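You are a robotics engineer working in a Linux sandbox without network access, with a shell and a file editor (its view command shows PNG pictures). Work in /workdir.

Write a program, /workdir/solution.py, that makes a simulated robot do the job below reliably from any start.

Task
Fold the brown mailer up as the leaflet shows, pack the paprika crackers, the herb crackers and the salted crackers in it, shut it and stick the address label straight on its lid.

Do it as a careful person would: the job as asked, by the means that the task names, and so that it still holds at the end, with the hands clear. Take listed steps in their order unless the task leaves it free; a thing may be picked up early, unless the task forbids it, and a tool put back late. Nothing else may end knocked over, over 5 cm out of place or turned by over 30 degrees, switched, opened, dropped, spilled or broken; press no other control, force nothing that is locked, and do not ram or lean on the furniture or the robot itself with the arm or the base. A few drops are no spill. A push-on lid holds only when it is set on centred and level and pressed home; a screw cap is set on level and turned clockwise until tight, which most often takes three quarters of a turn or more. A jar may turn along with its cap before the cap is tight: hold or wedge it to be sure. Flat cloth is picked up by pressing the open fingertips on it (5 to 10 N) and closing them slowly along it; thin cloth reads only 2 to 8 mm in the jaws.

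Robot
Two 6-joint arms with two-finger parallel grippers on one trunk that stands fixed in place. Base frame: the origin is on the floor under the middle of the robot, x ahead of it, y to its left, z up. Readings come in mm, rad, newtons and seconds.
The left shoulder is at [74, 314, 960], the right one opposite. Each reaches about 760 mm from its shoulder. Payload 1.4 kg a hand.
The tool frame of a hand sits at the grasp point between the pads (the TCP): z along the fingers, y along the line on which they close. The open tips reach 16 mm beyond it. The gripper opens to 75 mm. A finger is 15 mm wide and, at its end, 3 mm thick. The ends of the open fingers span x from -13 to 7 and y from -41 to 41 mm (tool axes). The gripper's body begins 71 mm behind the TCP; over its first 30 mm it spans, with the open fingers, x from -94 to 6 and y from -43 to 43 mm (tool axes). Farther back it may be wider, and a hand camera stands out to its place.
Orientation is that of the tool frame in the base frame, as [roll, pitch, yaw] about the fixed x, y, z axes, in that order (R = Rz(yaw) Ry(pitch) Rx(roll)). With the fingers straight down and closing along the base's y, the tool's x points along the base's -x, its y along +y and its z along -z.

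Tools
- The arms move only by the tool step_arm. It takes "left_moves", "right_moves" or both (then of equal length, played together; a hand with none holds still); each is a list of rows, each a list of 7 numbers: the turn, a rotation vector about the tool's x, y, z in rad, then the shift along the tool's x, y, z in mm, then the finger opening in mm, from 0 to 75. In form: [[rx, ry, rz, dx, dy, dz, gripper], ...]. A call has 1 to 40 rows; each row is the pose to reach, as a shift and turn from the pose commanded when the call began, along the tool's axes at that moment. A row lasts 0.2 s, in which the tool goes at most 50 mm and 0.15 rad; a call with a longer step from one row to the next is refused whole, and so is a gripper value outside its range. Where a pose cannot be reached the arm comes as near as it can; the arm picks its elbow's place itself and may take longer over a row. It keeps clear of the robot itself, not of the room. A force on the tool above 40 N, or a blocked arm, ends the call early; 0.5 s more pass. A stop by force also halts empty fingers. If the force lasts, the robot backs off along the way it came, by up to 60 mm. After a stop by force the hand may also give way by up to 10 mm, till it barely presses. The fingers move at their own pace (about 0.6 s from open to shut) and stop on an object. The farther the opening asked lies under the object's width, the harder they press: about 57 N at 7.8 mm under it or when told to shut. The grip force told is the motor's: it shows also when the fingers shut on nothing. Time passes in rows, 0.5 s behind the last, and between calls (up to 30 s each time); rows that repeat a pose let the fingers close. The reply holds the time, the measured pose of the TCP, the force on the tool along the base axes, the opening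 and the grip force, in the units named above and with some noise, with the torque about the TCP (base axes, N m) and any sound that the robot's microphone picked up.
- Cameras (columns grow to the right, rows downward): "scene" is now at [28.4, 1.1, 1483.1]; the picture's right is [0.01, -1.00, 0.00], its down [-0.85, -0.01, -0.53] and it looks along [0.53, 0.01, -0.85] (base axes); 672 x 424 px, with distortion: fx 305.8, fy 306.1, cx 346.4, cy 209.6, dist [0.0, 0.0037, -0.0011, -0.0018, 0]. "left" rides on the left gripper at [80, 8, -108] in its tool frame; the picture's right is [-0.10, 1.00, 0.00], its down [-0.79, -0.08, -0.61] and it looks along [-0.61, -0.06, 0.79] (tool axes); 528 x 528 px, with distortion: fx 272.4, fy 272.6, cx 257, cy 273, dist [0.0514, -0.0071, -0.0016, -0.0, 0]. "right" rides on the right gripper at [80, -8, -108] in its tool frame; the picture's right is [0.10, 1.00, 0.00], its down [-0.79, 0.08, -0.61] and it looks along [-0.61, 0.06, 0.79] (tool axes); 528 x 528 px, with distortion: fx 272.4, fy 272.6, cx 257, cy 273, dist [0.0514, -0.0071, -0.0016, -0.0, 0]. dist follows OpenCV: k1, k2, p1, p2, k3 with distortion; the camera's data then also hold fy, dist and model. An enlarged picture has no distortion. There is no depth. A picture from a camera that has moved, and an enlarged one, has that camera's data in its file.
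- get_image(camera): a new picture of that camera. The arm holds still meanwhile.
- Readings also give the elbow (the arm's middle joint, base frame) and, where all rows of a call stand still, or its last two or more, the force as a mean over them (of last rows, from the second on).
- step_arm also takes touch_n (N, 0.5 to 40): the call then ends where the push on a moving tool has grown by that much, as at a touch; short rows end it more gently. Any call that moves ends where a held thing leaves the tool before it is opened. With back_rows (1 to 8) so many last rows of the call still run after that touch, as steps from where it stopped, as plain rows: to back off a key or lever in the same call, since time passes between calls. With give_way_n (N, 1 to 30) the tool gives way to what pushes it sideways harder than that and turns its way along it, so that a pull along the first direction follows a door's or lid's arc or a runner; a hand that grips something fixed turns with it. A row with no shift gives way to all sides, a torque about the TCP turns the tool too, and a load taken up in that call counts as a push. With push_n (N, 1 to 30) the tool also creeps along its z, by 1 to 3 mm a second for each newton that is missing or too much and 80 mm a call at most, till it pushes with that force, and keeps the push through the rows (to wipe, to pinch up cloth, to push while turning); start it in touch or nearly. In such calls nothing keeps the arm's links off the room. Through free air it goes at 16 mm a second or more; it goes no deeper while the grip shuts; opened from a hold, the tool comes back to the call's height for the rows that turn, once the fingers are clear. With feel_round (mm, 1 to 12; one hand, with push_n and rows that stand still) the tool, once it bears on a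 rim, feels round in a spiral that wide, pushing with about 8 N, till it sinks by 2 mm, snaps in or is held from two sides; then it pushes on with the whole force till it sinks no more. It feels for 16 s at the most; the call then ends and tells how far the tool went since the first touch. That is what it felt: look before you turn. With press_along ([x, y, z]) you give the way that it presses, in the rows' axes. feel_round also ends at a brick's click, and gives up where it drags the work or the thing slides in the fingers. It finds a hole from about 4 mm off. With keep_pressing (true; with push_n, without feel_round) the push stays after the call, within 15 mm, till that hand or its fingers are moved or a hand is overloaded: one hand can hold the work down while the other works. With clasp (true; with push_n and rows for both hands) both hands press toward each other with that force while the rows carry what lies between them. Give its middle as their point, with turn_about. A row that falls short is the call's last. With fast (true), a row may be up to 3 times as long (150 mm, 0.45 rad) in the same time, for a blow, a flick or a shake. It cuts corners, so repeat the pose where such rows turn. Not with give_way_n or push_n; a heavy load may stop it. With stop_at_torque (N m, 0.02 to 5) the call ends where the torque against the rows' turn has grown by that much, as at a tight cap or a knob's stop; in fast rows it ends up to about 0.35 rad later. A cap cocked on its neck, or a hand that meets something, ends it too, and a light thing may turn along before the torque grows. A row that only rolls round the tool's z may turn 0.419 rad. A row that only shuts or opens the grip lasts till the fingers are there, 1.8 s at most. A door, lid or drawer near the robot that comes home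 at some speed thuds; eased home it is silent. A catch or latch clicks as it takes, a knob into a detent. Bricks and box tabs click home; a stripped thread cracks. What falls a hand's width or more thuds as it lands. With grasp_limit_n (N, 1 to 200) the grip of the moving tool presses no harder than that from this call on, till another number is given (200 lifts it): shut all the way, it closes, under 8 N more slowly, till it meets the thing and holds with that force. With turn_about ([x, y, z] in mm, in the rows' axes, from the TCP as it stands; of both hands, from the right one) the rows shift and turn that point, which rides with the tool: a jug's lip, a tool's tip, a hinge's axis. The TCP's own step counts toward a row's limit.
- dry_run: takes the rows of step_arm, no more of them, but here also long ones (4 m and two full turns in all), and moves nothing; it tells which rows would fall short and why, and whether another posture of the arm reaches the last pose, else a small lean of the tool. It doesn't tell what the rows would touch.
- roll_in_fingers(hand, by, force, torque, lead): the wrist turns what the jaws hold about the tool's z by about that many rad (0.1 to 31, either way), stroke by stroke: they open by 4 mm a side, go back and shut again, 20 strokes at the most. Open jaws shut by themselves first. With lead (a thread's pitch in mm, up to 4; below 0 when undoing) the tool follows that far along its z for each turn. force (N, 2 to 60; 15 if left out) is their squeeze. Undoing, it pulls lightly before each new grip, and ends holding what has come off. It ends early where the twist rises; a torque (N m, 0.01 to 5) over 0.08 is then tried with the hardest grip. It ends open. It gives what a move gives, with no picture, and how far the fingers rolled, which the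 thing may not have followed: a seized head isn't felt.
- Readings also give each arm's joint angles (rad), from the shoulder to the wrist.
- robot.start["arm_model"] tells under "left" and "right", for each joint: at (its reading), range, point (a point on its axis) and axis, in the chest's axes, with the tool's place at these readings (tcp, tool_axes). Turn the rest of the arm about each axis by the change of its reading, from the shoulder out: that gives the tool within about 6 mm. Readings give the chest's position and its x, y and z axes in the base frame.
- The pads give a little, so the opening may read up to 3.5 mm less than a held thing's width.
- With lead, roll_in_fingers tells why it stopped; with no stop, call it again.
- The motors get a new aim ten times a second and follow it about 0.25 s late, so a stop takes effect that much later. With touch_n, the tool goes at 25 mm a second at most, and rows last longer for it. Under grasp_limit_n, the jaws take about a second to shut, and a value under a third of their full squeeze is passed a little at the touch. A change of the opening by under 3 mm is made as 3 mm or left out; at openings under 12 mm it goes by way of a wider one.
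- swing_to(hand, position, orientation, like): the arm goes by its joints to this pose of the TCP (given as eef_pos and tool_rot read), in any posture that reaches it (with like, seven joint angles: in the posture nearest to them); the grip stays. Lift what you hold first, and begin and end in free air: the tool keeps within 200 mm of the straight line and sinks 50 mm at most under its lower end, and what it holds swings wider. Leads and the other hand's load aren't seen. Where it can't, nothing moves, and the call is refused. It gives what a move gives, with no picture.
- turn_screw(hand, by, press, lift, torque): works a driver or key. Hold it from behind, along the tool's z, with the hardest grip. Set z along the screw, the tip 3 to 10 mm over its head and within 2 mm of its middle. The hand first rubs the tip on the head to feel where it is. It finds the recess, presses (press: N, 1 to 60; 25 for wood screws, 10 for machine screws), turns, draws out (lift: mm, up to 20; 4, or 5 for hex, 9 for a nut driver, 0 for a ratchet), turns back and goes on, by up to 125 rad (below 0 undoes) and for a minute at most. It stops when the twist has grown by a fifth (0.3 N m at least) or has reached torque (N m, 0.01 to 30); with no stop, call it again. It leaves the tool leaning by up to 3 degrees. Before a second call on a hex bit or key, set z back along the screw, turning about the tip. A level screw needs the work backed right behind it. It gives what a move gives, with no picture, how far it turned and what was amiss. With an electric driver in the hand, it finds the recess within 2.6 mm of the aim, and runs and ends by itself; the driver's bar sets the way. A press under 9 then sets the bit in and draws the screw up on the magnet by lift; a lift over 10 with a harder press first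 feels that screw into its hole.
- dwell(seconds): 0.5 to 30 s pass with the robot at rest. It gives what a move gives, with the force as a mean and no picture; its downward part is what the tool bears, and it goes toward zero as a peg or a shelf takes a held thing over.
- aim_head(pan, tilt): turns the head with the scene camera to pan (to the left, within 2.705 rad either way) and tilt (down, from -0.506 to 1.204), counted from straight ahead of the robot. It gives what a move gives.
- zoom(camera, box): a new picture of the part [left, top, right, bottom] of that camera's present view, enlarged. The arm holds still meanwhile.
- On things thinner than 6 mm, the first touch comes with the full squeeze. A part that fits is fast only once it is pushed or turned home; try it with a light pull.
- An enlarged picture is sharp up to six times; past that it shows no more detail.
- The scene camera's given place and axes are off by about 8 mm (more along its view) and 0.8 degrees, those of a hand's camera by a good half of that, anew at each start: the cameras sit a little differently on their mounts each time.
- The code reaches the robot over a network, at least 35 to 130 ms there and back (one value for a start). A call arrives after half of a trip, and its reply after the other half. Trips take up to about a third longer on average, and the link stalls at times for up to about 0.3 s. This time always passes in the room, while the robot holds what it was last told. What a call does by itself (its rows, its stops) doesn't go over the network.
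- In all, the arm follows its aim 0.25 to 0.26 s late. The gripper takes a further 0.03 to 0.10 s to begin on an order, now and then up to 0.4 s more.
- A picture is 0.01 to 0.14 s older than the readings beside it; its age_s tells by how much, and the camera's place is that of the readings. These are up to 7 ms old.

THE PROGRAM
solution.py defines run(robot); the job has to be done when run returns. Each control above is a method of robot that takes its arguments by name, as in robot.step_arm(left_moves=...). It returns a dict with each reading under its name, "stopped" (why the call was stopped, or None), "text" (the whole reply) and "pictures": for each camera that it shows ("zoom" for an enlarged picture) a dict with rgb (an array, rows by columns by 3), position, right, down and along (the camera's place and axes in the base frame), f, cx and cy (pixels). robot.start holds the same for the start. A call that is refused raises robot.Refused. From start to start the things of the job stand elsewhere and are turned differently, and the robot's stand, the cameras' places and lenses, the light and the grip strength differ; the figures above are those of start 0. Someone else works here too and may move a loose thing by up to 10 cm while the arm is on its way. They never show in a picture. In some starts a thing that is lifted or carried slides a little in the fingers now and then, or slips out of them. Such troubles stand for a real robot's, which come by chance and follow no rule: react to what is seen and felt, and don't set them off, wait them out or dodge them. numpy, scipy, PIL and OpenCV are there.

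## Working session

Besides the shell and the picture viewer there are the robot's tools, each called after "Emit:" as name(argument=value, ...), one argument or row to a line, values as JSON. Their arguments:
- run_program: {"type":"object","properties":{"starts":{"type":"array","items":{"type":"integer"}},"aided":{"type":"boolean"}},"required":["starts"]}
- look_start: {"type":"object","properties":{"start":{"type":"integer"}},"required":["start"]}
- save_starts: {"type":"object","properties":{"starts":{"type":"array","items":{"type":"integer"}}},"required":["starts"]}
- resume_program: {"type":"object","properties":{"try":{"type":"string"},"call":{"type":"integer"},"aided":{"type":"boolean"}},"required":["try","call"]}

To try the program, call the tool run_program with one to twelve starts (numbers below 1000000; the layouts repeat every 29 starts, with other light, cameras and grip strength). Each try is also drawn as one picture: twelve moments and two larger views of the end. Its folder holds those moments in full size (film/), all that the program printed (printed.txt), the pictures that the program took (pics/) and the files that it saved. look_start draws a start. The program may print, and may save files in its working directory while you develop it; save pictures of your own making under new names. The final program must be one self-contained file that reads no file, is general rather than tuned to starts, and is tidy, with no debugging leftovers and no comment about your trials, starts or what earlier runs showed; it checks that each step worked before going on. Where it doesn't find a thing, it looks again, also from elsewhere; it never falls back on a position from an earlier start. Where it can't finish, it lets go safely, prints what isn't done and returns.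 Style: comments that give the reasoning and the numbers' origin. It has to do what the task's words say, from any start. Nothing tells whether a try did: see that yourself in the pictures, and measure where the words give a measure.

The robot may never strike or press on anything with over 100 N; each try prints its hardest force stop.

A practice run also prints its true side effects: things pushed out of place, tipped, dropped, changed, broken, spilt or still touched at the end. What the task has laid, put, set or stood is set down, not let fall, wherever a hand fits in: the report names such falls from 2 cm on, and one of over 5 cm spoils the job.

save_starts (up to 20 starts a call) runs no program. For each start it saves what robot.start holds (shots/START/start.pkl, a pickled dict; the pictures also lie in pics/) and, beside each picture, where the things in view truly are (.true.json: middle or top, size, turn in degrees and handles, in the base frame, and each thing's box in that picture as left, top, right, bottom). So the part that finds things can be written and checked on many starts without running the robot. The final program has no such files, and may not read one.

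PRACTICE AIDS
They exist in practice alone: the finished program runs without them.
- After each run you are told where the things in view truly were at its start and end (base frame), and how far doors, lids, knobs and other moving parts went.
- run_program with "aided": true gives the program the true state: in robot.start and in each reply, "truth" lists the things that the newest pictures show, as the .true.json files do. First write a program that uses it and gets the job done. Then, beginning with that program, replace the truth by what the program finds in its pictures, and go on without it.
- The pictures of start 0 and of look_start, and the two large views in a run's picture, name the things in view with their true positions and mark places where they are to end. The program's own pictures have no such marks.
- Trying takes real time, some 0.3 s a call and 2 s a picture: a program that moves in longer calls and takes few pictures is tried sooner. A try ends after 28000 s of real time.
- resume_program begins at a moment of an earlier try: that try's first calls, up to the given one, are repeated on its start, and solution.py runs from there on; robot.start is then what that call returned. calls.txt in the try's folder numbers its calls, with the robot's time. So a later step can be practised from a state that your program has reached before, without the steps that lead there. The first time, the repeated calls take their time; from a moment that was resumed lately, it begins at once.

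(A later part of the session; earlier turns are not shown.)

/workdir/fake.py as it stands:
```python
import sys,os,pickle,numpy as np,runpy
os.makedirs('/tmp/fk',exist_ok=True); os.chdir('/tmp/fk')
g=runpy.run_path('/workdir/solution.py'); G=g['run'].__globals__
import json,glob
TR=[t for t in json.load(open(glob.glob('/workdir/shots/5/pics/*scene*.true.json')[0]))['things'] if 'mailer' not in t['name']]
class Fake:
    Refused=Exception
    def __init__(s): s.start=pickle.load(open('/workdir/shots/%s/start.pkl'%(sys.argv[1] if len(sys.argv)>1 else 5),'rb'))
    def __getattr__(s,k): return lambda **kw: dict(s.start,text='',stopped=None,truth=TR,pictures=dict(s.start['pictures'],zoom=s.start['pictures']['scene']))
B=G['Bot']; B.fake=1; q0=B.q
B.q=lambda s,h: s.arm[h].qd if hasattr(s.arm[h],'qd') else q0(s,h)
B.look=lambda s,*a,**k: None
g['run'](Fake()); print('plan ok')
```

```bash
cd /workdir && cat src/e23.py && cat mk.sh && wc -l src/*.py
```

```text
def run(robot):
    b=bot5(robot); b.resume('066_start5',233); b.ang.update(tf=0,l=0,llw=0,rlw=0)
    flap(b,'left'); move(b,'left',on('left','llw',{},52,110,72,g=30,back=55)); D=wings(b); tuck(b,'right',D); move(b,'left'); move(b,'right'); observe(b); log(b.ang)
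cat src/k.py src/box.py src/vis0.py src/b.py src/plan.py src/st.py src/$1.py > solution.py
python3 fake.py $2 2>&1 | tail -4 | cut -c1-200; grep -E 'THING|ARMS|BODY|TABLE|MOVE|place|plan' /tmp/fk/log.txt
  133 src/b.py
   37 src/box.py
   29 src/e1.py
    8 src/e10.py
   11 src/e11.py
   15 src/e12.py
    9 src/e13.py
    3 src/e14.py
    3 src/e15.py
    9 src/e16.py
   21 src/e17.py
   11 src/e18.py
    9 src/e19.py
   29 src/e2.py
   28 src/e20.py
    7 src/e21.py
   29 src/e22.py
    3 src/e23.py
   21 src/e3.py
   11 src/e4.py
   12 src/e5.py
   18 src/e6.py
   36 src/e7.py
    5 src/e8.py
   13 src/e9.py
   17 src/geo.py
   55 src/k.py
   51 src/lib0.py
   29 src/lib1.py
  113 src/lib2.py
   56 src/plan.py
  251 src/st.py
  123 src/st_old.py
   31 src/vis0.py
 1236 total
```

Emit:
resume_program(
  try="066_start5",
  call=233,
  aided=true,
)

```text
start 5: the program crashed; ended at 481 s after 10 calls; force stops 0; side effects: none; picture: runs/067_start5/film.png
truly, at the start (base frame, mm): brown mailer middle [450.0, -120.0, 741.0], turned -90.0 degrees; paprika crackers middle [415.0, 313.0, 753.0], turned -174.0 degrees; brown mailer inside top [454.0, -120.0, 743.0], turned -90.0 degrees; herb crackers middle [419.0, 238.0, 753.0], turned 179.0 degrees; salted crackers middle [422.0, 163.0, 753.0], turned -175.0 degrees; address label middle [442.0, -450.0, 815.0], turned -90.0 degrees; brown mailer right front ear middle [366.0, -240.0, 741.0], turned to -0.0 degrees (shut 90.0, open 0.0); brown mailer front wall middle [365.0, -120.0, 741.0], turned to 0.0 degrees (shut 90.0, open 0.0); brown mailer right outer wall middle [450.0, -248.0, 741.0], turned to -0.0 degrees (shut 90.0, open 0.0); brown mailer right wall top middle [450.0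, -280.0, 741.0], turned to 0.0 degrees (shut 90.0, open 0.0); brown mailer right inner wall middle [450.0, -312.0, 741.0], turned to 0.0 degrees (shut 90.0, open 0.0); brown mailer left front ear middle [366.0, 0.0, 741.0], turned to -0.0 degrees (shut 90.0, open 0.0); brown mailer right back ear middle [534.0, -240.0, 741.0], turned to 0.0 degrees (shut 90.0, open 0.0); brown mailer back wall middle [536.0, -120.0, 741.0], turned to -0.0 degrees (shut 90.0, open 0.0); brown mailer left outer wall middle [450.0, 8.0, 741.0], turned to -0.0 degrees (shut 90.0, open 0.0); brown mailer left wall top middle [450.0, 40.0, 741.0], turned to 0.0 degrees (shut 90.0, open 0.0)
truly, at the end (base frame, mm): brown mailer middle [395.0, -10.0, 741.0], turned -90.0 degrees; paprika crackers middle [403.0, 43.0, 752.0], turned -177.0 degrees; brown mailer inside top [399.0, -10.0, 743.0], turned -90.0 degrees; herb crackers middle [406.0, -61.0, 752.0], turned 179.0 degrees; salted crackers middle [407.0, -13.0, 752.0], turned -176.0 degrees; address label middle [442.0, -450.0, 815.0], turned -90.0 degrees; brown mailer right lid wing middle [451.0, -118.0, 855.0], turned to 0.7 degrees (shut 90.0, open 0.0); brown mailer right wall top middle [395.0, -105.0, 799.0], turned to 92.6 degrees (shut 90.0, open 0.0); brown mailer right back ear middle [427.0, -105.0, 769.0], turned to 89.5 degrees (shut 90.0, open 0.0); brown mailer lid middle [451.0, -9.0, 854.0], turned to 0.3 degrees (shut 90.0, open 0.0); brown mailer right inner wall middle [395.0, -101.0, 771.0], turned to 86.7 degrees (shut 90.0, open 0.0); brown mailer right outer wall middle [395.0, -108.0, 771.0], turned to 89.5 degrees (shut 90.0, open 0.0); brown mailer tuck flap middle [435.0, -10.0, 929.0], turned to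 37.0 degrees (shut 90.0, open 0.0); brown mailer left lid wing middle [450.0, 99.0, 855.0], turned to 0.4 degrees (shut 90.0, open 0.0); brown mailer back wall middle [451.0, -9.0, 771.0], turned to 90.1 degrees (shut 90.0, open 0.0); brown mailer right front ear middle [363.0, -105.0, 769.0], turned to 89.5 degrees (shut 90.0, open 0.0)
truly, parts that move: brown mailer right front ear turns from 90 (shut) to 0 (open) degrees: -0 at the start, -0 to 89.5 on the way, 89.5 at the end; brown mailer front wall turns from 90 (shut) to 0 (open) degrees: 0 at the start, 0 to 89.2 on the way, 89.1 at the end; brown mailer right outer wall turns from 90 (shut) to 0 (open) degrees: -0 at the start, -0 to 89.5 on the way, 89.5 at the end; brown mailer right wall top turns from 90 (shut) to 0 (open) degrees: 0 at the start, 0 to 92.8 on the way, 92.6 at the end; brown mailer right inner wall turns from 90 (shut) to 0 (open) degrees: 0 at the start, 0 to 86.7 on the way, 86.7 at the end; brown mailer left front ear turns from 90 (shut) to 0 (open) degrees: -0 at the start, -0 to 89.5 on the way, 89.5 at the end; brown mailer right back ear turns from 90 (shut) to 0 (open) degrees: 0 at the start, 0 to 89.5 on the way, 89.5 at the end; brown mailer back wall turns from 90 (shut) to 0 (open) degrees: -0 at the start, -0 to 90.1 on the way, 90.1 at the end
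Traceback (most recent call last):
  File "solution.py", line 566, in run
    flap(b,'left'); move(b,'left',on('left','llw',{},52,110,72,g=30,back=55)); D=wings(b); tuck(b,'right',D); move(b,'left'); move(b,'right'); observe(b); log(b.ang)
    ~~~~^^^^^^^^^^
  File "solution.py", line 538, in flap
    if b.ang['tf']<55: raise RuntimeError('flap')
                       ^^^^^^^^^^^^^^^^^^^^^^^^^^
RuntimeError: flap
```

```bash
cd /workdir && cat src/k.py src/box.py src/vis0.py src/b.py src/plan.py
```

```text
import numpy as np
import cv2
from scipy.spatial.transform import Rotation
from scipy.sparse.csgraph import dijkstra
np.set_printoptions(precision=1,suppress=True,linewidth=170)
X,Y,Z=np.eye(3)
SIDE={'left':1,'right':-1}
def unit(v):
    v=np.asarray(v,float); return v/np.linalg.norm(v,axis=-1,keepdims=True)
def rodr(v):
    v=np.asarray(v,float); return Rotation.from_rotvec(v.reshape(-1,3)).as_matrix().reshape(v.shape[:-1]+(3,3))
def logr(R):
    return Rotation.from_matrix(R.reshape(-1,3,3)).as_rotvec().reshape(R.shape[:-1])
def rot(axis,deg): return rodr(unit(axis)*np.radians(deg)[...,None])
def mv(R,v): return (R@np.asarray(v,float)[...,None])[...,0]
def frame(z,y):
    z,y=np.broadcast_arrays(unit(z),y); x=unit(np.cross(y,z)); return np.stack([x,np.cross(z,x),z],-1)
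DOWN=np.diag([-1.,1,-1]); AHEAD=np.array([[0,0,1.],[0,1,0],[-1,0,0]])
UPPER,FORE,WRIST,HAND=264.,np.array([245.,0,60]),74.,np.array([44,0,166.3+16])
LOW=np.array([-2.5,-1.54,-1.535,-1.536,-1.536,-2.06]); HIGH=np.array([2.5,2.06,1.48,1.536,1.536,2.06])
def fk(s,q):
    """q: yaw, shoulder, elbow, wrist pitch, wrist yaw, roll; returns finger tip, R, joint points, joint axes"""
    q=np.asarray(q,float); R0=rodr(Z*q[...,:1]); p0=np.array([60,300.*s,960])+0*R0[...,0]; p1=p0+20*R0[...,0]
    R1=R0@rodr(Y*q[...,1:2]); p2=p1+UPPER*R1[...,2]
    R2=R1@rodr(Y*q[...,2:3]); p3=p2+R2@FORE
    R3=R2@rodr(Y*q[...,3:4]); p4=p3+WRIST*R3[...,0]
    R=R3@rodr(Z*q[...,4:5])@rodr(X*q[...,5:6])@AHEAD
    return p4+R@HAND,R,np.stack([p0,p1,p2,p3,p4,p4],-2),np.stack([R0[...,2],R0[...,1],R0[...,1],R0[...,1],R3[...,2],R[...,2]],-2)
def ik(s,P,R):
    W=P-R@HAND-[60,300.*s,960]; R=np.broadcast_to(R,W.shape+(3,)); yaw=np.arctan2(W[...,1],W[...,0])
    L=rodr(-Z*yaw[...,None])@R; z=L[...,2]
    pitch=(np.arctan2(-z[...,2],z[...,0])+1.8)%(2*np.pi)-1.8; wy=np.arcsin(np.clip(z[...,1],-1,1))
    T=rodr(-Z*wy[...,None])@rodr(-Y*pitch[...,None])@L; roll=np.arctan2(T[...,2,1],T[...,1,1])
    u=np.hypot(W[...,0],W[...,1])-20-WRIST*np.cos(pitch); v=W[...,2]+WRIST*np.sin(pitch)
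    d=np.hypot(u,v); f=np.linalg.norm(FORE); c=(d*d-UPPER**2-f*f)/(2*UPPER*f); bend=np.arccos(np.clip(c,-1,1))
    sh=np.arctan2(u,v)-np.arctan2(f*np.sin(bend),UPPER+f*np.cos(bend)); el=bend-np.arctan2(FORE[0],FORE[2])
    q=np.stack([yaw,sh,el,pitch-sh-el,wy,roll],-1)
    return q,np.minimum(np.minimum(q-LOW,HIGH-q).min(-1),np.minimum(bend-.3,(.98-c)*5))
def to_robot(s,q): return np.array([-s*q[0],q[1],0,q[2]+np.pi/2,q[3],np.pi/2+s*q[4],-s*q[5]])
def from_robot(s,a): return np.array([-s*a[0],a[1],a[3]-np.pi/2,a[4],s*(a[5]-np.pi/2),-s*a[6]])
def _line(a,b,n): return list(np.linspace(a,b,n))
# x, y beyond the pad's face, z from the tip, radius
FINGER=np.array(_line((7,0,16,0),(7,0,-55,0),6)+[(-6,0,16,0),(-25,0,-8,0),(-47,0,-30,0),(-68,0,-48,0),(-94,0,-57,0)]
  +[(7,3,16,0),(-6,3,16,0),(7,4.5,1,0),(-15,4.5,4,0),(7,6.5,-14,0),(-30,6.5,-14,0),(7,15,-35,0),(-52,15,-35,0)]+_line((7,25,-55,0),(-94,25,-57,0),5))-[0,0,16,0]
PALM=np.array([(x,y,-79,9) for x in (-86,-65,-44,-23,-2) for y in (-37,-12,12,37)]+[(-44,0,z,30) for z in (-110,-135,-160,-185)]
  +[(x,0,-120,8) for x in (0,20,40,60)]+[(80,0,-112,14)],float)-[0,0,16,0]
def body(s,q,g):
    P,R,pts,axs=fk(s,q)
    f=FINGER+[0,g/2,0,0]; t=np.vstack([f,f*[1,-1,1,1],PALM]); w=pts[...,4,:]; up=axs[...,4,:]; j=pts[...,3,:]; e=pts[...,2,:]
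    arm=np.stack([w+up*k for k in (47,70)]+[j+(w-j)*k for k in (0,.5)]+[j+(e-j)*k for k in (.12,.3,.5,.7,1)],-2)
    C=np.concatenate([P[...,None,:]+t[:,:3]@np.swapaxes(R,-1,-2),arm],-2)
    return C,np.r_[t[:,3],33,33,34,34,[40]*5]
def boxgap(C,r,c,half):
    d=np.abs(C-c)-half
    return np.linalg.norm(np.maximum(d,0),axis=-1)+np.minimum(d.max(-1),0)-r
def _rect(x0,x1,y0,y1): return [(x0,y0),(x1,y0),(x1,y1),(x0,y1)]
PANELS={'base':(None,None,None,_rect(-56.5,56.5,-98.2,98.2)),
 'fw':('base',(-56.5,0),(-1,0),[(-56.5,95.5),(-114,95.5),(-114,10.5),(-108.6,9),(-104.9,5.2),(-103.5,0),(-104.9,-5.2),(-108.6,-9),(-114,-10.5),(-114,-95.5),(-56.5,-95.5)]),
 'bw':('base',(56.5,0),(1,0),_rect(56.5,114.5,-95.5,95.5)),
 'l':('bw',(114.5,0),(1,0),_rect(114.5,223.7,-87.7,87.7)),
 'tf':('l',(223.7,0),(1,0),[(223.7,-82.2),(254.5,-82.2),(262.5,-80.6),(269.3,-76),(273.9,-69.2),(275.5,-61),(275.5,61),(273.9,69.2),(269.3,76),(262.5,80.6),(254.5,82.2),(223.7,82.2)])}
for _n,_s in (('l',1),('r',-1)):
    _m=lambda pts,e=1:[(e*x,_s*y) for x,y in pts][::e*_s]
    for _w,_e in (('f',-1),('b',1)):
        PANELS[_n+_w+'e']=(_w+'w',(0,_s*94.8),(0,_s),_m([(59.3,94.8),(112,94.8),(110.3,123.4),(96.3,147.7),(62.8,147.7),(59.3,144.5)],_e))
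    PANELS[_n+'ow']=('base',(0,_s*98.2),(0,_s),_m(_rect(-58,58,98.2,156.3)))
    PANELS[_n+'wt']=(_n+'ow',(0,_s*156.3),(0,_s),_m(_rect(-54,54,156.3,163)))
    PANELS[_n+'iw']=(_n+'wt',(0,_s*163),(0,_s),_m([(-53.5,163),(53.5,163),(50.8,219.6),(40.5,219.6),(38.5,222.5),(20,222.5),(18,219.6),(-18,219.6),(-20,222.5),(-38.5,222.5),(-40.5,219.6),(-50.8,219.6)]))
    PANELS[_n+'lw']=('l',(0,_s*86),(0,_s),_m([(117,86),(217.2,86),(200.3,136.1),(163.5,136.1),(147.8,126.4),(131.3,113.3),(123.5,105),(117,96)]))
def fold(ang):
    """panel -> (R, t) taking flat mid-plane points (x, y, 0) to the mailer frame"""
    T={'base':(np.eye(3),1.4*Z)}
    for k,(par,h,d,_) in PANELS.items():
        if par:
            R0,t0=T[par]; h=np.array([*h,0.]); R=rot([d[1],-d[0],0],ang.get(k,0.)); T[k]=(R0@R,t0+R0@(h-R@h))
    return T
def _cloud(poly,step=7):
    poly=np.array(poly); P=[np.linspace(a,b,int(np.linalg.norm(b-a)/step)+1,endpoint=False) for a,b in zip(poly,np.roll(poly,-1,0))]
    lo,hi=poly.min(0),poly.max(0); c=poly.astype(np.float32)
    P.append(np.array([(x,y) for x in np.arange(lo[0]+7,hi[0]-3,14) for y in np.arange(lo[1]+7,hi[1]-3,14) if cv2.pointPolygonTest(c,(x,y),False)>0]).reshape(-1,2))
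    P=np.vstack(P); return np.c_[P,0*P[:,0]]
CLOUD={k:_cloud(v[3]) for k,v in PANELS.items()}
def cloud(ang,skip=()):
    return np.vstack([CLOUD[k]@R.T+t for k,(R,t) in fold(ang).items() if k not in skip])
def handgap(P,R,g,pts):
    """distance (roughly) from points to the hand whose finger tips' middle is at P"""
    L=((pts-P[...,None,:])@R).astype(np.float32); x,y,z=L[...,0],np.abs(L[...,1]),L[...,2]; t=y-g/2; mx=lambda *a: np.max(np.broadcast_arrays(*a),0)
    low=mx(-t,z,-46-z,x-7,(-x-6)*.746+z*.665,(t-3)*.98+z*.2)
    high=mx(-t,z+46,-87-z,x-7,-x-95,(-x-47)*.5+(z+46)*.867,t-25,(t-13)*.9+(z+46)*.43)
    rail=mx(x-7,-x-95,y-46,z+87,-104-z); motor=mx(np.hypot(x+44,y)-30,z+104,-215-z)
    cam=mx(np.abs(x-80)-15,y-22,np.abs(z+124)-16); stem=mx(x-70,-x-15,y-9,np.abs(z+136)-8)
    return np.min([low,high,rail,motor,cam,stem],0).min(-1)
def mirror(pts): return [(x,-y) for x,y in pts]
HALF=[(-103.5,0),(-104.9,5.2),(-108.6,9),(-114,10.5),(-114,95.5),(-112,96),(-110.3,123.4),(-96.3,147.7),(-62.8,147.7),(-59.3,144.5),
      (-58,144.5),(-58,157.3),(-53.5,157.3),(-50.8,219.6),(-40.5,219.6),(-38.5,222.5),(-20,222.5),(-18,219.6),(18,219.6),(20,222.5),(38.5,222.5),(40.5,219.6),
      (50.8,219.6),(53.5,157.3),(58,157.3),(58,144.5),(59.3,144.5),(62.8,147.7),(96.3,147.7),(110.3,123.4),(112,96),(117,96),(119.5,99),(123.5,105),(131.3,113.3),(147.8,126.4),(163.5,136.1),(200.3,136.1),(217.2,87.7),
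      (223.7,87.7),(223.7,82.2),(254.5,82.2),(262.5,80.6),(269.3,76),(273.9,69.2),(275.5,61),(275.5,0)]
OUTLINE=np.array(HALF+mirror(HALF[-2:0:-1]))
def samples(poly,step):
    P=[];N=[]
    for a,b in zip(poly,np.roll(poly,-1,0)):
        L=np.linalg.norm(b-a)
        if L<7: continue
        n=max(1,int((L-4)/step)); d=(b-a)/L
        for k in range(n): P.append(a+d*(2+(L-4)*(k+.5)/n)); N.append([-d[1],d[0]])
    return np.array(P),np.array(N)
class View:
    def __init__(s,pic):
        s.rgb=pic['rgb']; s.P=np.array(pic['position'],float)
        s.R=Rotation.from_matrix(np.stack([pic['right'],pic['down'],pic['along']],1)).as_matrix()
        s.f=np.array([pic['f'],pic.get('fy',pic['f'])]); s.c=np.array([pic['cx'],pic['cy']]); s.dist=pic.get('dist')
    def px(s,d):
        z=np.maximum(d[...,2],1e-3); x=d[...,0]/z; y=d[...,1]/z
        if s.dist is not None:
            k1,k2,p1,p2,k3=s.dist; r2=np.minimum(x*x+y*y,3); g=1+k1*r2+k2*r2*r2+k3*r2**3
            x,y=x*g+2*p1*x*y+p2*(r2+2*x*x), y*g+p1*(r2+2*y*y)+2*p2*x*y
        return np.stack([x,y],-1)*s.f+s.c
    def proj(s,X,P=None,R=None):
        return s.px((X-(s.P if P is None else P))@(s.R if R is None else R))
def bil(im,uv):
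    sh=uv.shape[:-1]; u=uv.reshape(sh[0],-1,2).astype(np.float32)
    o=cv2.remap(im,u[...,0],u[...,1],cv2.INTER_LINEAR,borderMode=cv2.BORDER_CONSTANT,borderValue=np.nan)
    return o.reshape(sh+im.shape[2:])
import pickle
from PIL import Image
LOG=open('log.txt','w')
def log(*a): print(*a,file=LOG,flush=True)
PLAY=np.radians([0.16,0.7,0.43,0.24,0.33,0.27]); KP=np.array([80,80,80,10,10,10.])
def at(P=None,R=None,g=None,F=(0,0,0),M=(0,0,0)): return (P,R,g,np.r_[F,M].astype(float))
class Arm:
    def __init__(a,name,off): a.name=name; a.s=SIDE[name]; a.off=np.array(off); a.g=75
    def sync(a,q): a.qc=q.copy(); a.qd=q.copy(); a.sg=np.zeros(6); a.W=np.zeros(6)
class Bot:
    """waypoints are at(tip, R, grip, force, moment) in the mailer frame (origin on the table)"""
    def __init__(b,robot,off,M):
        b.r=robot; b.last=robot.start; b.M=M; b.n=0; b.rec=[]; b.edge=285; b.truth=[]; b.ang={}
        b.arm={h:Arm(h,off[h]) for h in off}
        for h,a in b.arm.items(): a.sync(b.q(h)); a.g=b.last[h+'_grip_width']
    def q(b,h):
        R=Rotation.from_euler('xyz',b.last[h+'_tool_rot']).as_matrix(); return ik(SIDE[h],b.last[h+'_eef_pos']+16*R[:,2],R)[0]
    def true(b,h,q):
        P,R,_,_=fk(SIDE[h],q+b.arm[h].off); C,Rm=b.M; return Rm.T@(P-C),Rm.T@R
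    def pose(b,h): return b.true(h,b.q(h))
    def aim(b,h): return b.true(h,b.arm[h].qd)
    def solve(b,h,P,R):
        C,Rm=b.M; q,sl=ik(SIDE[h],C+Rm@P,Rm@R)
        if sl<0.01: raise RuntimeError(f'unreachable {h} {P} {np.degrees(q)}')
        return q-b.arm[h].off
    def path(b,h,way,v,w):
        a=b.arm[h]; P,R=b.aim(h); out=[]; g,q,sg,W,qc=a.g,a.qd,a.sg,a.W,a.qc
        for P1,R1,g1,W1 in way:
            P1=P if P1 is None else np.asarray(P1,float); R1=R if R1 is None else R1; g=g if g1 is None else g1
            rv=logr(R.T@R1); n=max(1,int(np.ceil(max(np.linalg.norm(P1-P)/v,np.linalg.norm(rv)/w,np.linalg.norm((W1-W)[:3])/5))))
            for k in range(1,n+1):
                q1=b.solve(h,P+(P1-P)*k/n,R@rodr(rv*k/n)); sg=np.clip(sg+(q1-q)/np.radians(0.08),-1,1); q=q1; Wk=W+(W1-W)*k/n
                p,r,pts,axs=fk(a.s,q); tau=np.cross(axs,p-pts)@(b.M[1]@Wk[:3])/1000+axs@(b.M[1]@Wk[3:])
                c=q+PLAY*sg+tau/KP; out+=[(x,g,q,sg,Wk) for x in b.split(a,qc,c)]; qc=c
            P,R,W=P1,R1,W1
        return out
    def split(b,a,q0,q1):
        for m in range(1,80):
            qs=np.linspace(q0,q1,m+1); P,R,_,_=fk(a.s,qs); P=P-16*R[...,2]
            if np.linalg.norm(np.diff(P,axis=0),axis=1).max()<48 and np.linalg.norm(logr(np.swapaxes(R[:-1],1,2)@R[1:]),axis=1).max()<.145 and np.abs(q1-q0).max()/m<.25: return list(qs[1:])
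    def swing(b,tag='',**to):
        ps={}
        for h,(P,R,g,_) in to.items():
            a=b.arm[h]; q=b.solve(h,np.asarray(P,float),R); sg=np.sign(q-a.qd)
            ps[h]=[(x,a.g if g is None else g,x-PLAY*sg,sg,np.zeros(6)) for x in b.split(a,a.qc,q+PLAY*sg)]
        return b.play(ps,tag)
    def resync(b,h):
        a=b.arm[h]; P,R,_,_=fk(a.s,a.qd)
        b.last=b.r.swing_to(hand=h,position=(P-16*R[:,2]).tolist(),orientation=Rotation.from_matrix(R).as_euler('xyz').tolist(),like=to_robot(a.s,a.qd).tolist()); b.n+=1; a.sync(a.qd); b.save()
    def go(b,left=None,right=None,v=35,w=0.11,tag='',**kw):
        return b.play({h:b.path(h,wy,v,w) for h,wy in (('left',left),('right',right)) if wy},tag,**kw)
    def check(b,ps,n):
        B={h:body(a.s,np.array([p[2] for p in ps[h]] if h in ps else [a.qd]*n)+a.off,a.g) for h,a in b.arm.items()}; o=[]
        (C1,r1),(C2,r2)=B.values(); d=(np.linalg.norm(C1[:,:,None]-C2[:,None],axis=-1)-r1[:,None]-r2).min((1,2))
        if d.min()<12: o.append('ARMS %.0f@%d/%d'%(d.min(),d.argmin(),n))
        for h in ps:
            C,r=B[h]; d=boxgap(C,r,[0,0,500],[162,400,360]).min(1)
            if d.min()<5: o.append('BODY %.0f@%d/%d'%(d.min(),d.argmin(),n))
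            far=np.minimum(np.linalg.norm(C-C[:,:1],axis=-1),np.linalg.norm(C-C[:,len(FINGER),None],axis=-1))>30; d=np.where(far,boxgap(C,r,[b.edge+400,0,700],[400,900,43]),99).min(1)
            if d.min()<2: o.append('TABLE %.0f@%d/%d'%(d.min(),d.argmin(),n))
            for k,(c,Rk,half) in b.things.items():
                d=boxgap((C-c)@Rk,r,0,half).min(1)
                if d.min()<8: o.append('THING %s %.0f@%d/%d'%(k,d.min(),d.argmin(),n))
            if getattr(b,'fake',0):
                P,R,_,_=fk(SIDE[h],np.array([p[2] for p in ps[h]])+b.arm[h].off); T=fold(b.ang)
                for k in PANELS:
                    pts=(CLOUD[k]@T[k][0].T+T[k][1])@b.M[1].T+b.M[0]; d=np.array([handgap(p,r,x[1],pts) for p,r,x in zip(P,R,ps[h])])
                    if d.min()<6: o.append('NEAR %s:%s %.0f@%d'%(h[0],k,d.min(),d.argmin()))
        return o
    def play(b,ps,tag='',**kw):
        n=max(len(p) for p in ps.values())
        for h in ps: ps[h]+=[ps[h][-1]]*(n-len(ps[h]))
        warn=b.check(ps,n)
        for i in range(0,n,40):
            args={}
            for h,p in ps.items():
                a=b.arm[h]; P,R,_,_=fk(a.s,np.array([a.qc]+[x[0] for x in p[i:i+40]])); P=P-16*R[...,2]
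                args[h+'_moves']=np.c_[logr(R[0].T@R[1:]),(P[1:]-P[0])@R[0],[x[1] for x in p[i:i+40]]].tolist()
            b.last=b.r.step_arm(**args,**kw); b.n+=1
            for h,p in ps.items(): a=b.arm[h]; a.qc,a.g,a.qd,a.sg,a.W=p[i:i+40][-1]
            short=[h for h in ps if any(k.startswith(h+' hand out of reach') for k in b.last)]
            if b.last['stopped'] or short:
                for h in (b.arm if b.last['stopped'] else short): b.arm[h].sync(b.q(h)); b.arm[h].stale=True
                break
        b.save()
        extra=[l[:150] for l in b.last['text'].split('\n') if l and not l.startswith(('left_','right_','time','chest','head','stops so','left joints','right joints','truth'))]
        I=lambda v: ','.join('%d'%x for x in np.round(v)); o=[]
        for h in ps:
            P,R=b.pose(h); q,r=b.true(h,ps[h][-1][2]); o+=[h[0].upper(),'e'+I(P-q),'F'+I(b.M[1].T@b.last[h+'_ft_force']),'g%.1f'%b.last[h+'_grip_width']]
        c=b.note(b.last)
        if tag or extra or warn: log(b.n,tag,*o,'|',*c,*extra,*warn)
        return b.last
    def note(b,r,show=True):
        b.truth=r.get('truth') or b.truth; o=[]; b.shown=getattr(b,'shown',{})
        for t in r.get('truth',[]):
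            if 'now' in t: k=''.join(w[0] for w in t['name'].split()[2:]); b.ang[k]=t['now']; v=np.array([t['now']]); tol=2.5
            elif t['name']=='brown mailer': k='box'; v=np.r_[b.M[1].T@(np.array(t['centre'])-b.M[0]),t['yaw']+90,t['tilt']]; tol=2.5
            else: continue
            if show and np.abs(v-b.shown.get(k,0)).max()>tol: b.shown[k]=v; o.append(k+'='+','.join('%d'%x for x in np.round(v)))
        return sorted(o)
    def save(b):
        b.rec.append((b.n,pickle.dumps(dict(arm={h:a.__dict__ for h,a in b.arm.items()},M=b.M,ang=getattr(b,'ang',{})))))
        pickle.dump(b.rec,open('rec.pkl','wb'))
    def resume(b,run,n):
        b.rec=[r for r in pickle.load(open(f'/workdir/runs/{run}/rec.pkl','rb')) if r[0]<=n]; d=pickle.loads(b.rec[-1][1])
        for h in b.arm: b.arm[h].__dict__.update(d['arm'][h])
        b.M=d['M']; b.ang=d['ang']; b.n=n; log(*b.note(b.r.start))
    def place(b,x,y,yaw): b.M=(np.array([x,y,740.]),rot(Z,yaw))
    def rebase(b):
        t=[t for t in b.truth if t['name']=='brown mailer']
        if t: b.place(*t[0]['centre'][:2],t[0]['yaw']+90); log(b.n,'rebase',b.M[0][:2],t[0]['yaw']+90)
        b.save()
    def look(b,tag='',cam='scene',c=(30,0,40),half=200):
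        if cam=='scene':
            u=b.scene.proj(b.M[0]+b.M[1]@np.array(c,float)); k=half*0.36
            r=b.r.zoom(camera='scene',box=[float(x) for x in (u[0]-k,u[1]-k*.63,u[0]+k,u[1]+k*.63)])
        else: r=b.r.get_image(camera=cam)
        b.n+=1; (tag!='obs') and Image.fromarray(list(r['pictures'].values())[0]['rgb']).save(f'v{b.n:03d}_{tag}.png'); b.note(r,False); b.save()
def bot5(robot):
    o={'left':[0.04,0.8,-0.9,2.54,2.48,-0.27],'right':[-0.68,-1.21,1.89,-2.36,-2.12,-1.33]}
    b=Bot(robot,{h:np.radians(o[h])*[-s,1,1,1,s,-s] for h,s in SIDE.items()},(np.array([450,-120,740.]),rot(Z,0)))
    b.scene=View(pickle.load(open('/workdir/shots/5/start.pkl','rb'))['pictures']['scene'])
    b.things=dict(tray=(np.array([419,238,752.]),rot(Z,2),np.array([85,130,12])),feeder=(np.array([485,-450,777.]),rot(Z,0),np.array([70,75,45])),label=(np.array([442,-450,815.]),rot(Z,0),np.array([40,30,3])),leaflet=(np.array([860,-120,840.]),rot(Z,0),np.array([60,150,100]))); b.edge=280
    return b
def wallax(e,th):
    t=np.radians(th); return np.array([e*56.5,0,1.4]),np.array([e*np.cos(t),0,np.sin(t)]),np.array([-e*np.sin(t),0,np.cos(t)])
def earpose(e,th,be,psi,var,s=1,h=24,a=18,back=0,side=0):
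    o,r,n=wallax(e,th); be,p=np.radians([be,psi]); E=np.cos(be)*Y*s+np.sin(be)*n; m=-np.sin(be)*Y*s+np.cos(be)*n
    z=-(np.cos(p)*E+np.sin(p)*r); x=var*(np.cos(p)*r-np.sin(p)*E)
    return o+s*94.8*Y+h*r+a*E-back*z+side*m, np.stack([x,np.cross(z,x),z],-1)
def wallpose(e,th,y,lean,h=28,back=0,side=0,var=1):
    o,r,n=wallax(e,th); p=np.radians(lean); z=-(np.cos(p)*r+np.sin(p)*Y)
    return o+y*Y+h*r-back*z+side*n, frame(z,var*n)
def ori(az,tilt,spin): return rot(Z,az)@rot(Y,tilt)@rot(Z,spin-az)@DOWN
def moved(w,R,o=0*Z,t=0): return (o+R@(w[0]-o)+t,R@w[1],*w[2:])
def other(h): return 'left' if h=='right' else 'right'
G=np.array([(a,t,sp) for t in (0,20,35,45,55) for a in (range(-180,180,20) if t else [0]) for sp in range(-180,180,20)],float)
RG=ori(*G.T)
NF=len(FINGER); KEY=np.r_[0,5,10,20,23,NF+np.array([0,5,10,20,23]),2*NF:2*NF+len(PALM)+9]
def roomgap(b,s,q,g,table=True):
    B,r=body(s,q,g); tips=np.minimum(np.linalg.norm(B-B[...,:1,:],axis=-1),np.linalg.norm(B-B[...,NF,None,:],axis=-1))<35
    c=np.minimum(np.where(tips|(not table),99,boxgap(B,r,[b.edge+400,0,700],[400,900,43])),boxgap(B,r,[0,0,500],[162,400,360]))
    for C,R,half in b.things.values(): c=np.minimum(c,boxgap((B-C)@R,r,0,half))
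    return c.min(-1),B,r
def armgap(b,h,B,r,w=None):
    o=b.arm[other(h)]; C,rc=body(o.s,(o.qd+o.off) if w is None else w,o.g)
    return (np.linalg.norm(B[...,KEY,None,:]-C[...,None,KEY,:],axis=-1)-r[KEY,None]-rc[KEY]).min((-1,-2))-10
def gap(b,h,q,g,pts):
    s=SIDE[h]; c,B,r=roomgap(b,s,q,g); P,R,_,_=fk(s,q); pts=pts@b.M[1].T+b.M[0]; d=np.linalg.norm(B[...,-9:,None,:]-pts[::5],axis=-1).min(-1)-r[-9:]
    return np.min([c,armgap(b,h,B,r),handgap(P,R,g,pts),d.min(-1)],0)
def reach(b,h,P,R): return ik(SIDE[h],P@b.M[1].T+b.M[0],b.M[1]@R)
def route(b,h,stations,Rs=RG,names=G,pref=0,want=12):
    turn=np.degrees(np.arccos(np.clip((Rs.reshape(-1,9)@Rs.reshape(-1,9).T-1)/2,-1,1))); turn=(turn**2/100+turn/10).astype(np.float32); cl=[]
    for P,g,pts in stations:
        q,sl=reach(b,h,np.broadcast_to(P(Rs) if callable(P) else P,(len(Rs),3)),Rs); ok=sl>.12; c=np.full(len(Rs),-50.); c[ok]=gap(b,h,q[ok],g,pts); cl.append(c)
    cost=[np.maximum(0,want-c)**2+pref for c in cl]; tot=cost[0]; back=[]
    for c in cost[1:]: t=tot[:,None]+turn; back.append(t.argmin(0)); tot=t.min(0)+c
    i=[tot.argmin()]
    for k in back[::-1]: i.append(k[i[-1]])
    i=i[::-1]; log('route',int(tot.min()),*['/'.join('%d'%x for x in names[j])+':%d'%c[j] for j,c in zip(i,cl)])
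    return Rs[i]
def parkq(s): return ik(s,np.array([270,s*330,1010.]),rot(Y,-15)@DOWN)[0]
def move(b,h,w=None,tag=''):
    a=b.arm[h]; s=a.s; q0=a.qd+a.off; q1=parkq(s) if w is None else b.solve(h,np.asarray(w[0],float),w[1])+a.off; g=a.g if w is None or w[2] is None else w[2]
    N=[q0,q1,parkq(s)]
    for q in (q0,q1):
        P,R,_,_=fk(s,q); k,sl=ik(s,P+np.array([50*Z,-60*R[:,2],120*Z-30*R[:,2],60*Z+70*s*Y,90*Z-70*X,200*Z-60*X]),R); N+=list(k[sl>.05])
    N=np.array(N); i,j=np.triu_indices(len(N),1); t=np.linspace(0,1,14)[:,None]; Q=N[i,None]*(1-t)+N[j,None]*t
    L=np.linalg.norm(np.diff(fk(s,Q)[0],axis=1),axis=-1).sum(1)+60*np.abs(N[i]-N[j]).max(1); pts=cloud(b.ang)
    c=np.array([gap(b,h,x,max(g,a.g),pts) for x in Q]); D=np.zeros((len(N),len(N))); D[i,j]=20+L*(1+(np.maximum(0,25-c)**2).mean(1)/15+50*(c[:,1:-1].min(1)<3))
    pre=dijkstra(D,directed=False,indices=1,return_predecessors=True)[1]; k=0; rows=[]; qc=a.qc; q=a.qd; worst=99
    while k!=1:
        worst=min(worst,c[(i==min(k,pre[k]))&(j==max(k,pre[k]))][0,1:-1].min())
        k=pre[k]; sg=np.sign(N[k]-a.off-q); q=N[k]-a.off; rows+=[(x,a.g if pre[k]!=1 and k!=1 else g,x-PLAY*sg,sg,np.zeros(6)) for x in b.split(a,qc,q+PLAY*sg)]; qc=q+PLAY*sg
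    if worst<8: log('MOVE',h,tag,'gap %.0f'%worst)
    b.play({h:rows},tag)
    if getattr(a,'stale',False): b.resync(h); a.stale=False
def best_place(b,poses,ang,yaws,xs=range(320,441,20),dys=(-60,-40,-20,0,20,40,60),want=20,pairs=()):
    C=np.array([(x,b.M[0][1]+dy,a) for x in xs for dy in dys for a in yaws],float); O=np.c_[C[:,:2],0*C[:,0]+740]; Rz=rot(Z,C[:,2]); K={'way':np.linalg.norm(O-b.M[0],axis=1)*.05+.3*np.abs(C[:,2]-np.mean(yaws))}
    Qs=[]
    for k,(h,(P,R,g,_)) in enumerate(poses):
        q,sl=ik(SIDE[h],O+Rz@P,Rz@R); c,B,r=roomgap(b,SIDE[h],q,g,False); K['gap%d'%k]=np.maximum(0,want-c)**2*.3; K['ik%d'%k]=np.maximum(0,.3-sl)**2*3000+1e3*(sl<.05); Qs.append(B[:,KEY])
    for i,j in pairs: K['arms%d%d'%(i,j)]=np.maximum(0,25-(np.linalg.norm(Qs[i][:,:,None]-Qs[j][:,None],axis=-1)-r[KEY,None]-r[KEY]).min((1,2)))**2*.3
    pts=O[:,None]+cloud(ang)[::2]@np.swapaxes(Rz,1,2)
    for n,(c,R,half) in b.things.items(): K[n]=np.maximum(0,15-boxgap((pts-c)@R,0,0,half).min(1))**2*3
    front=O[:,0]-56.5*np.abs(Rz[:,0,0])-98*np.abs(Rz[:,0,1]); K['edge']=np.maximum(0,b.edge+5-front)**2
    k=sum(K.values()).argmin(); log('place',C[k],*['%s=%d'%(n,v[k]) for n,v in K.items() if v[k]>3]); return C[k]
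def observe(b,**hint):
    b.look('obs'); b.rebase()
```

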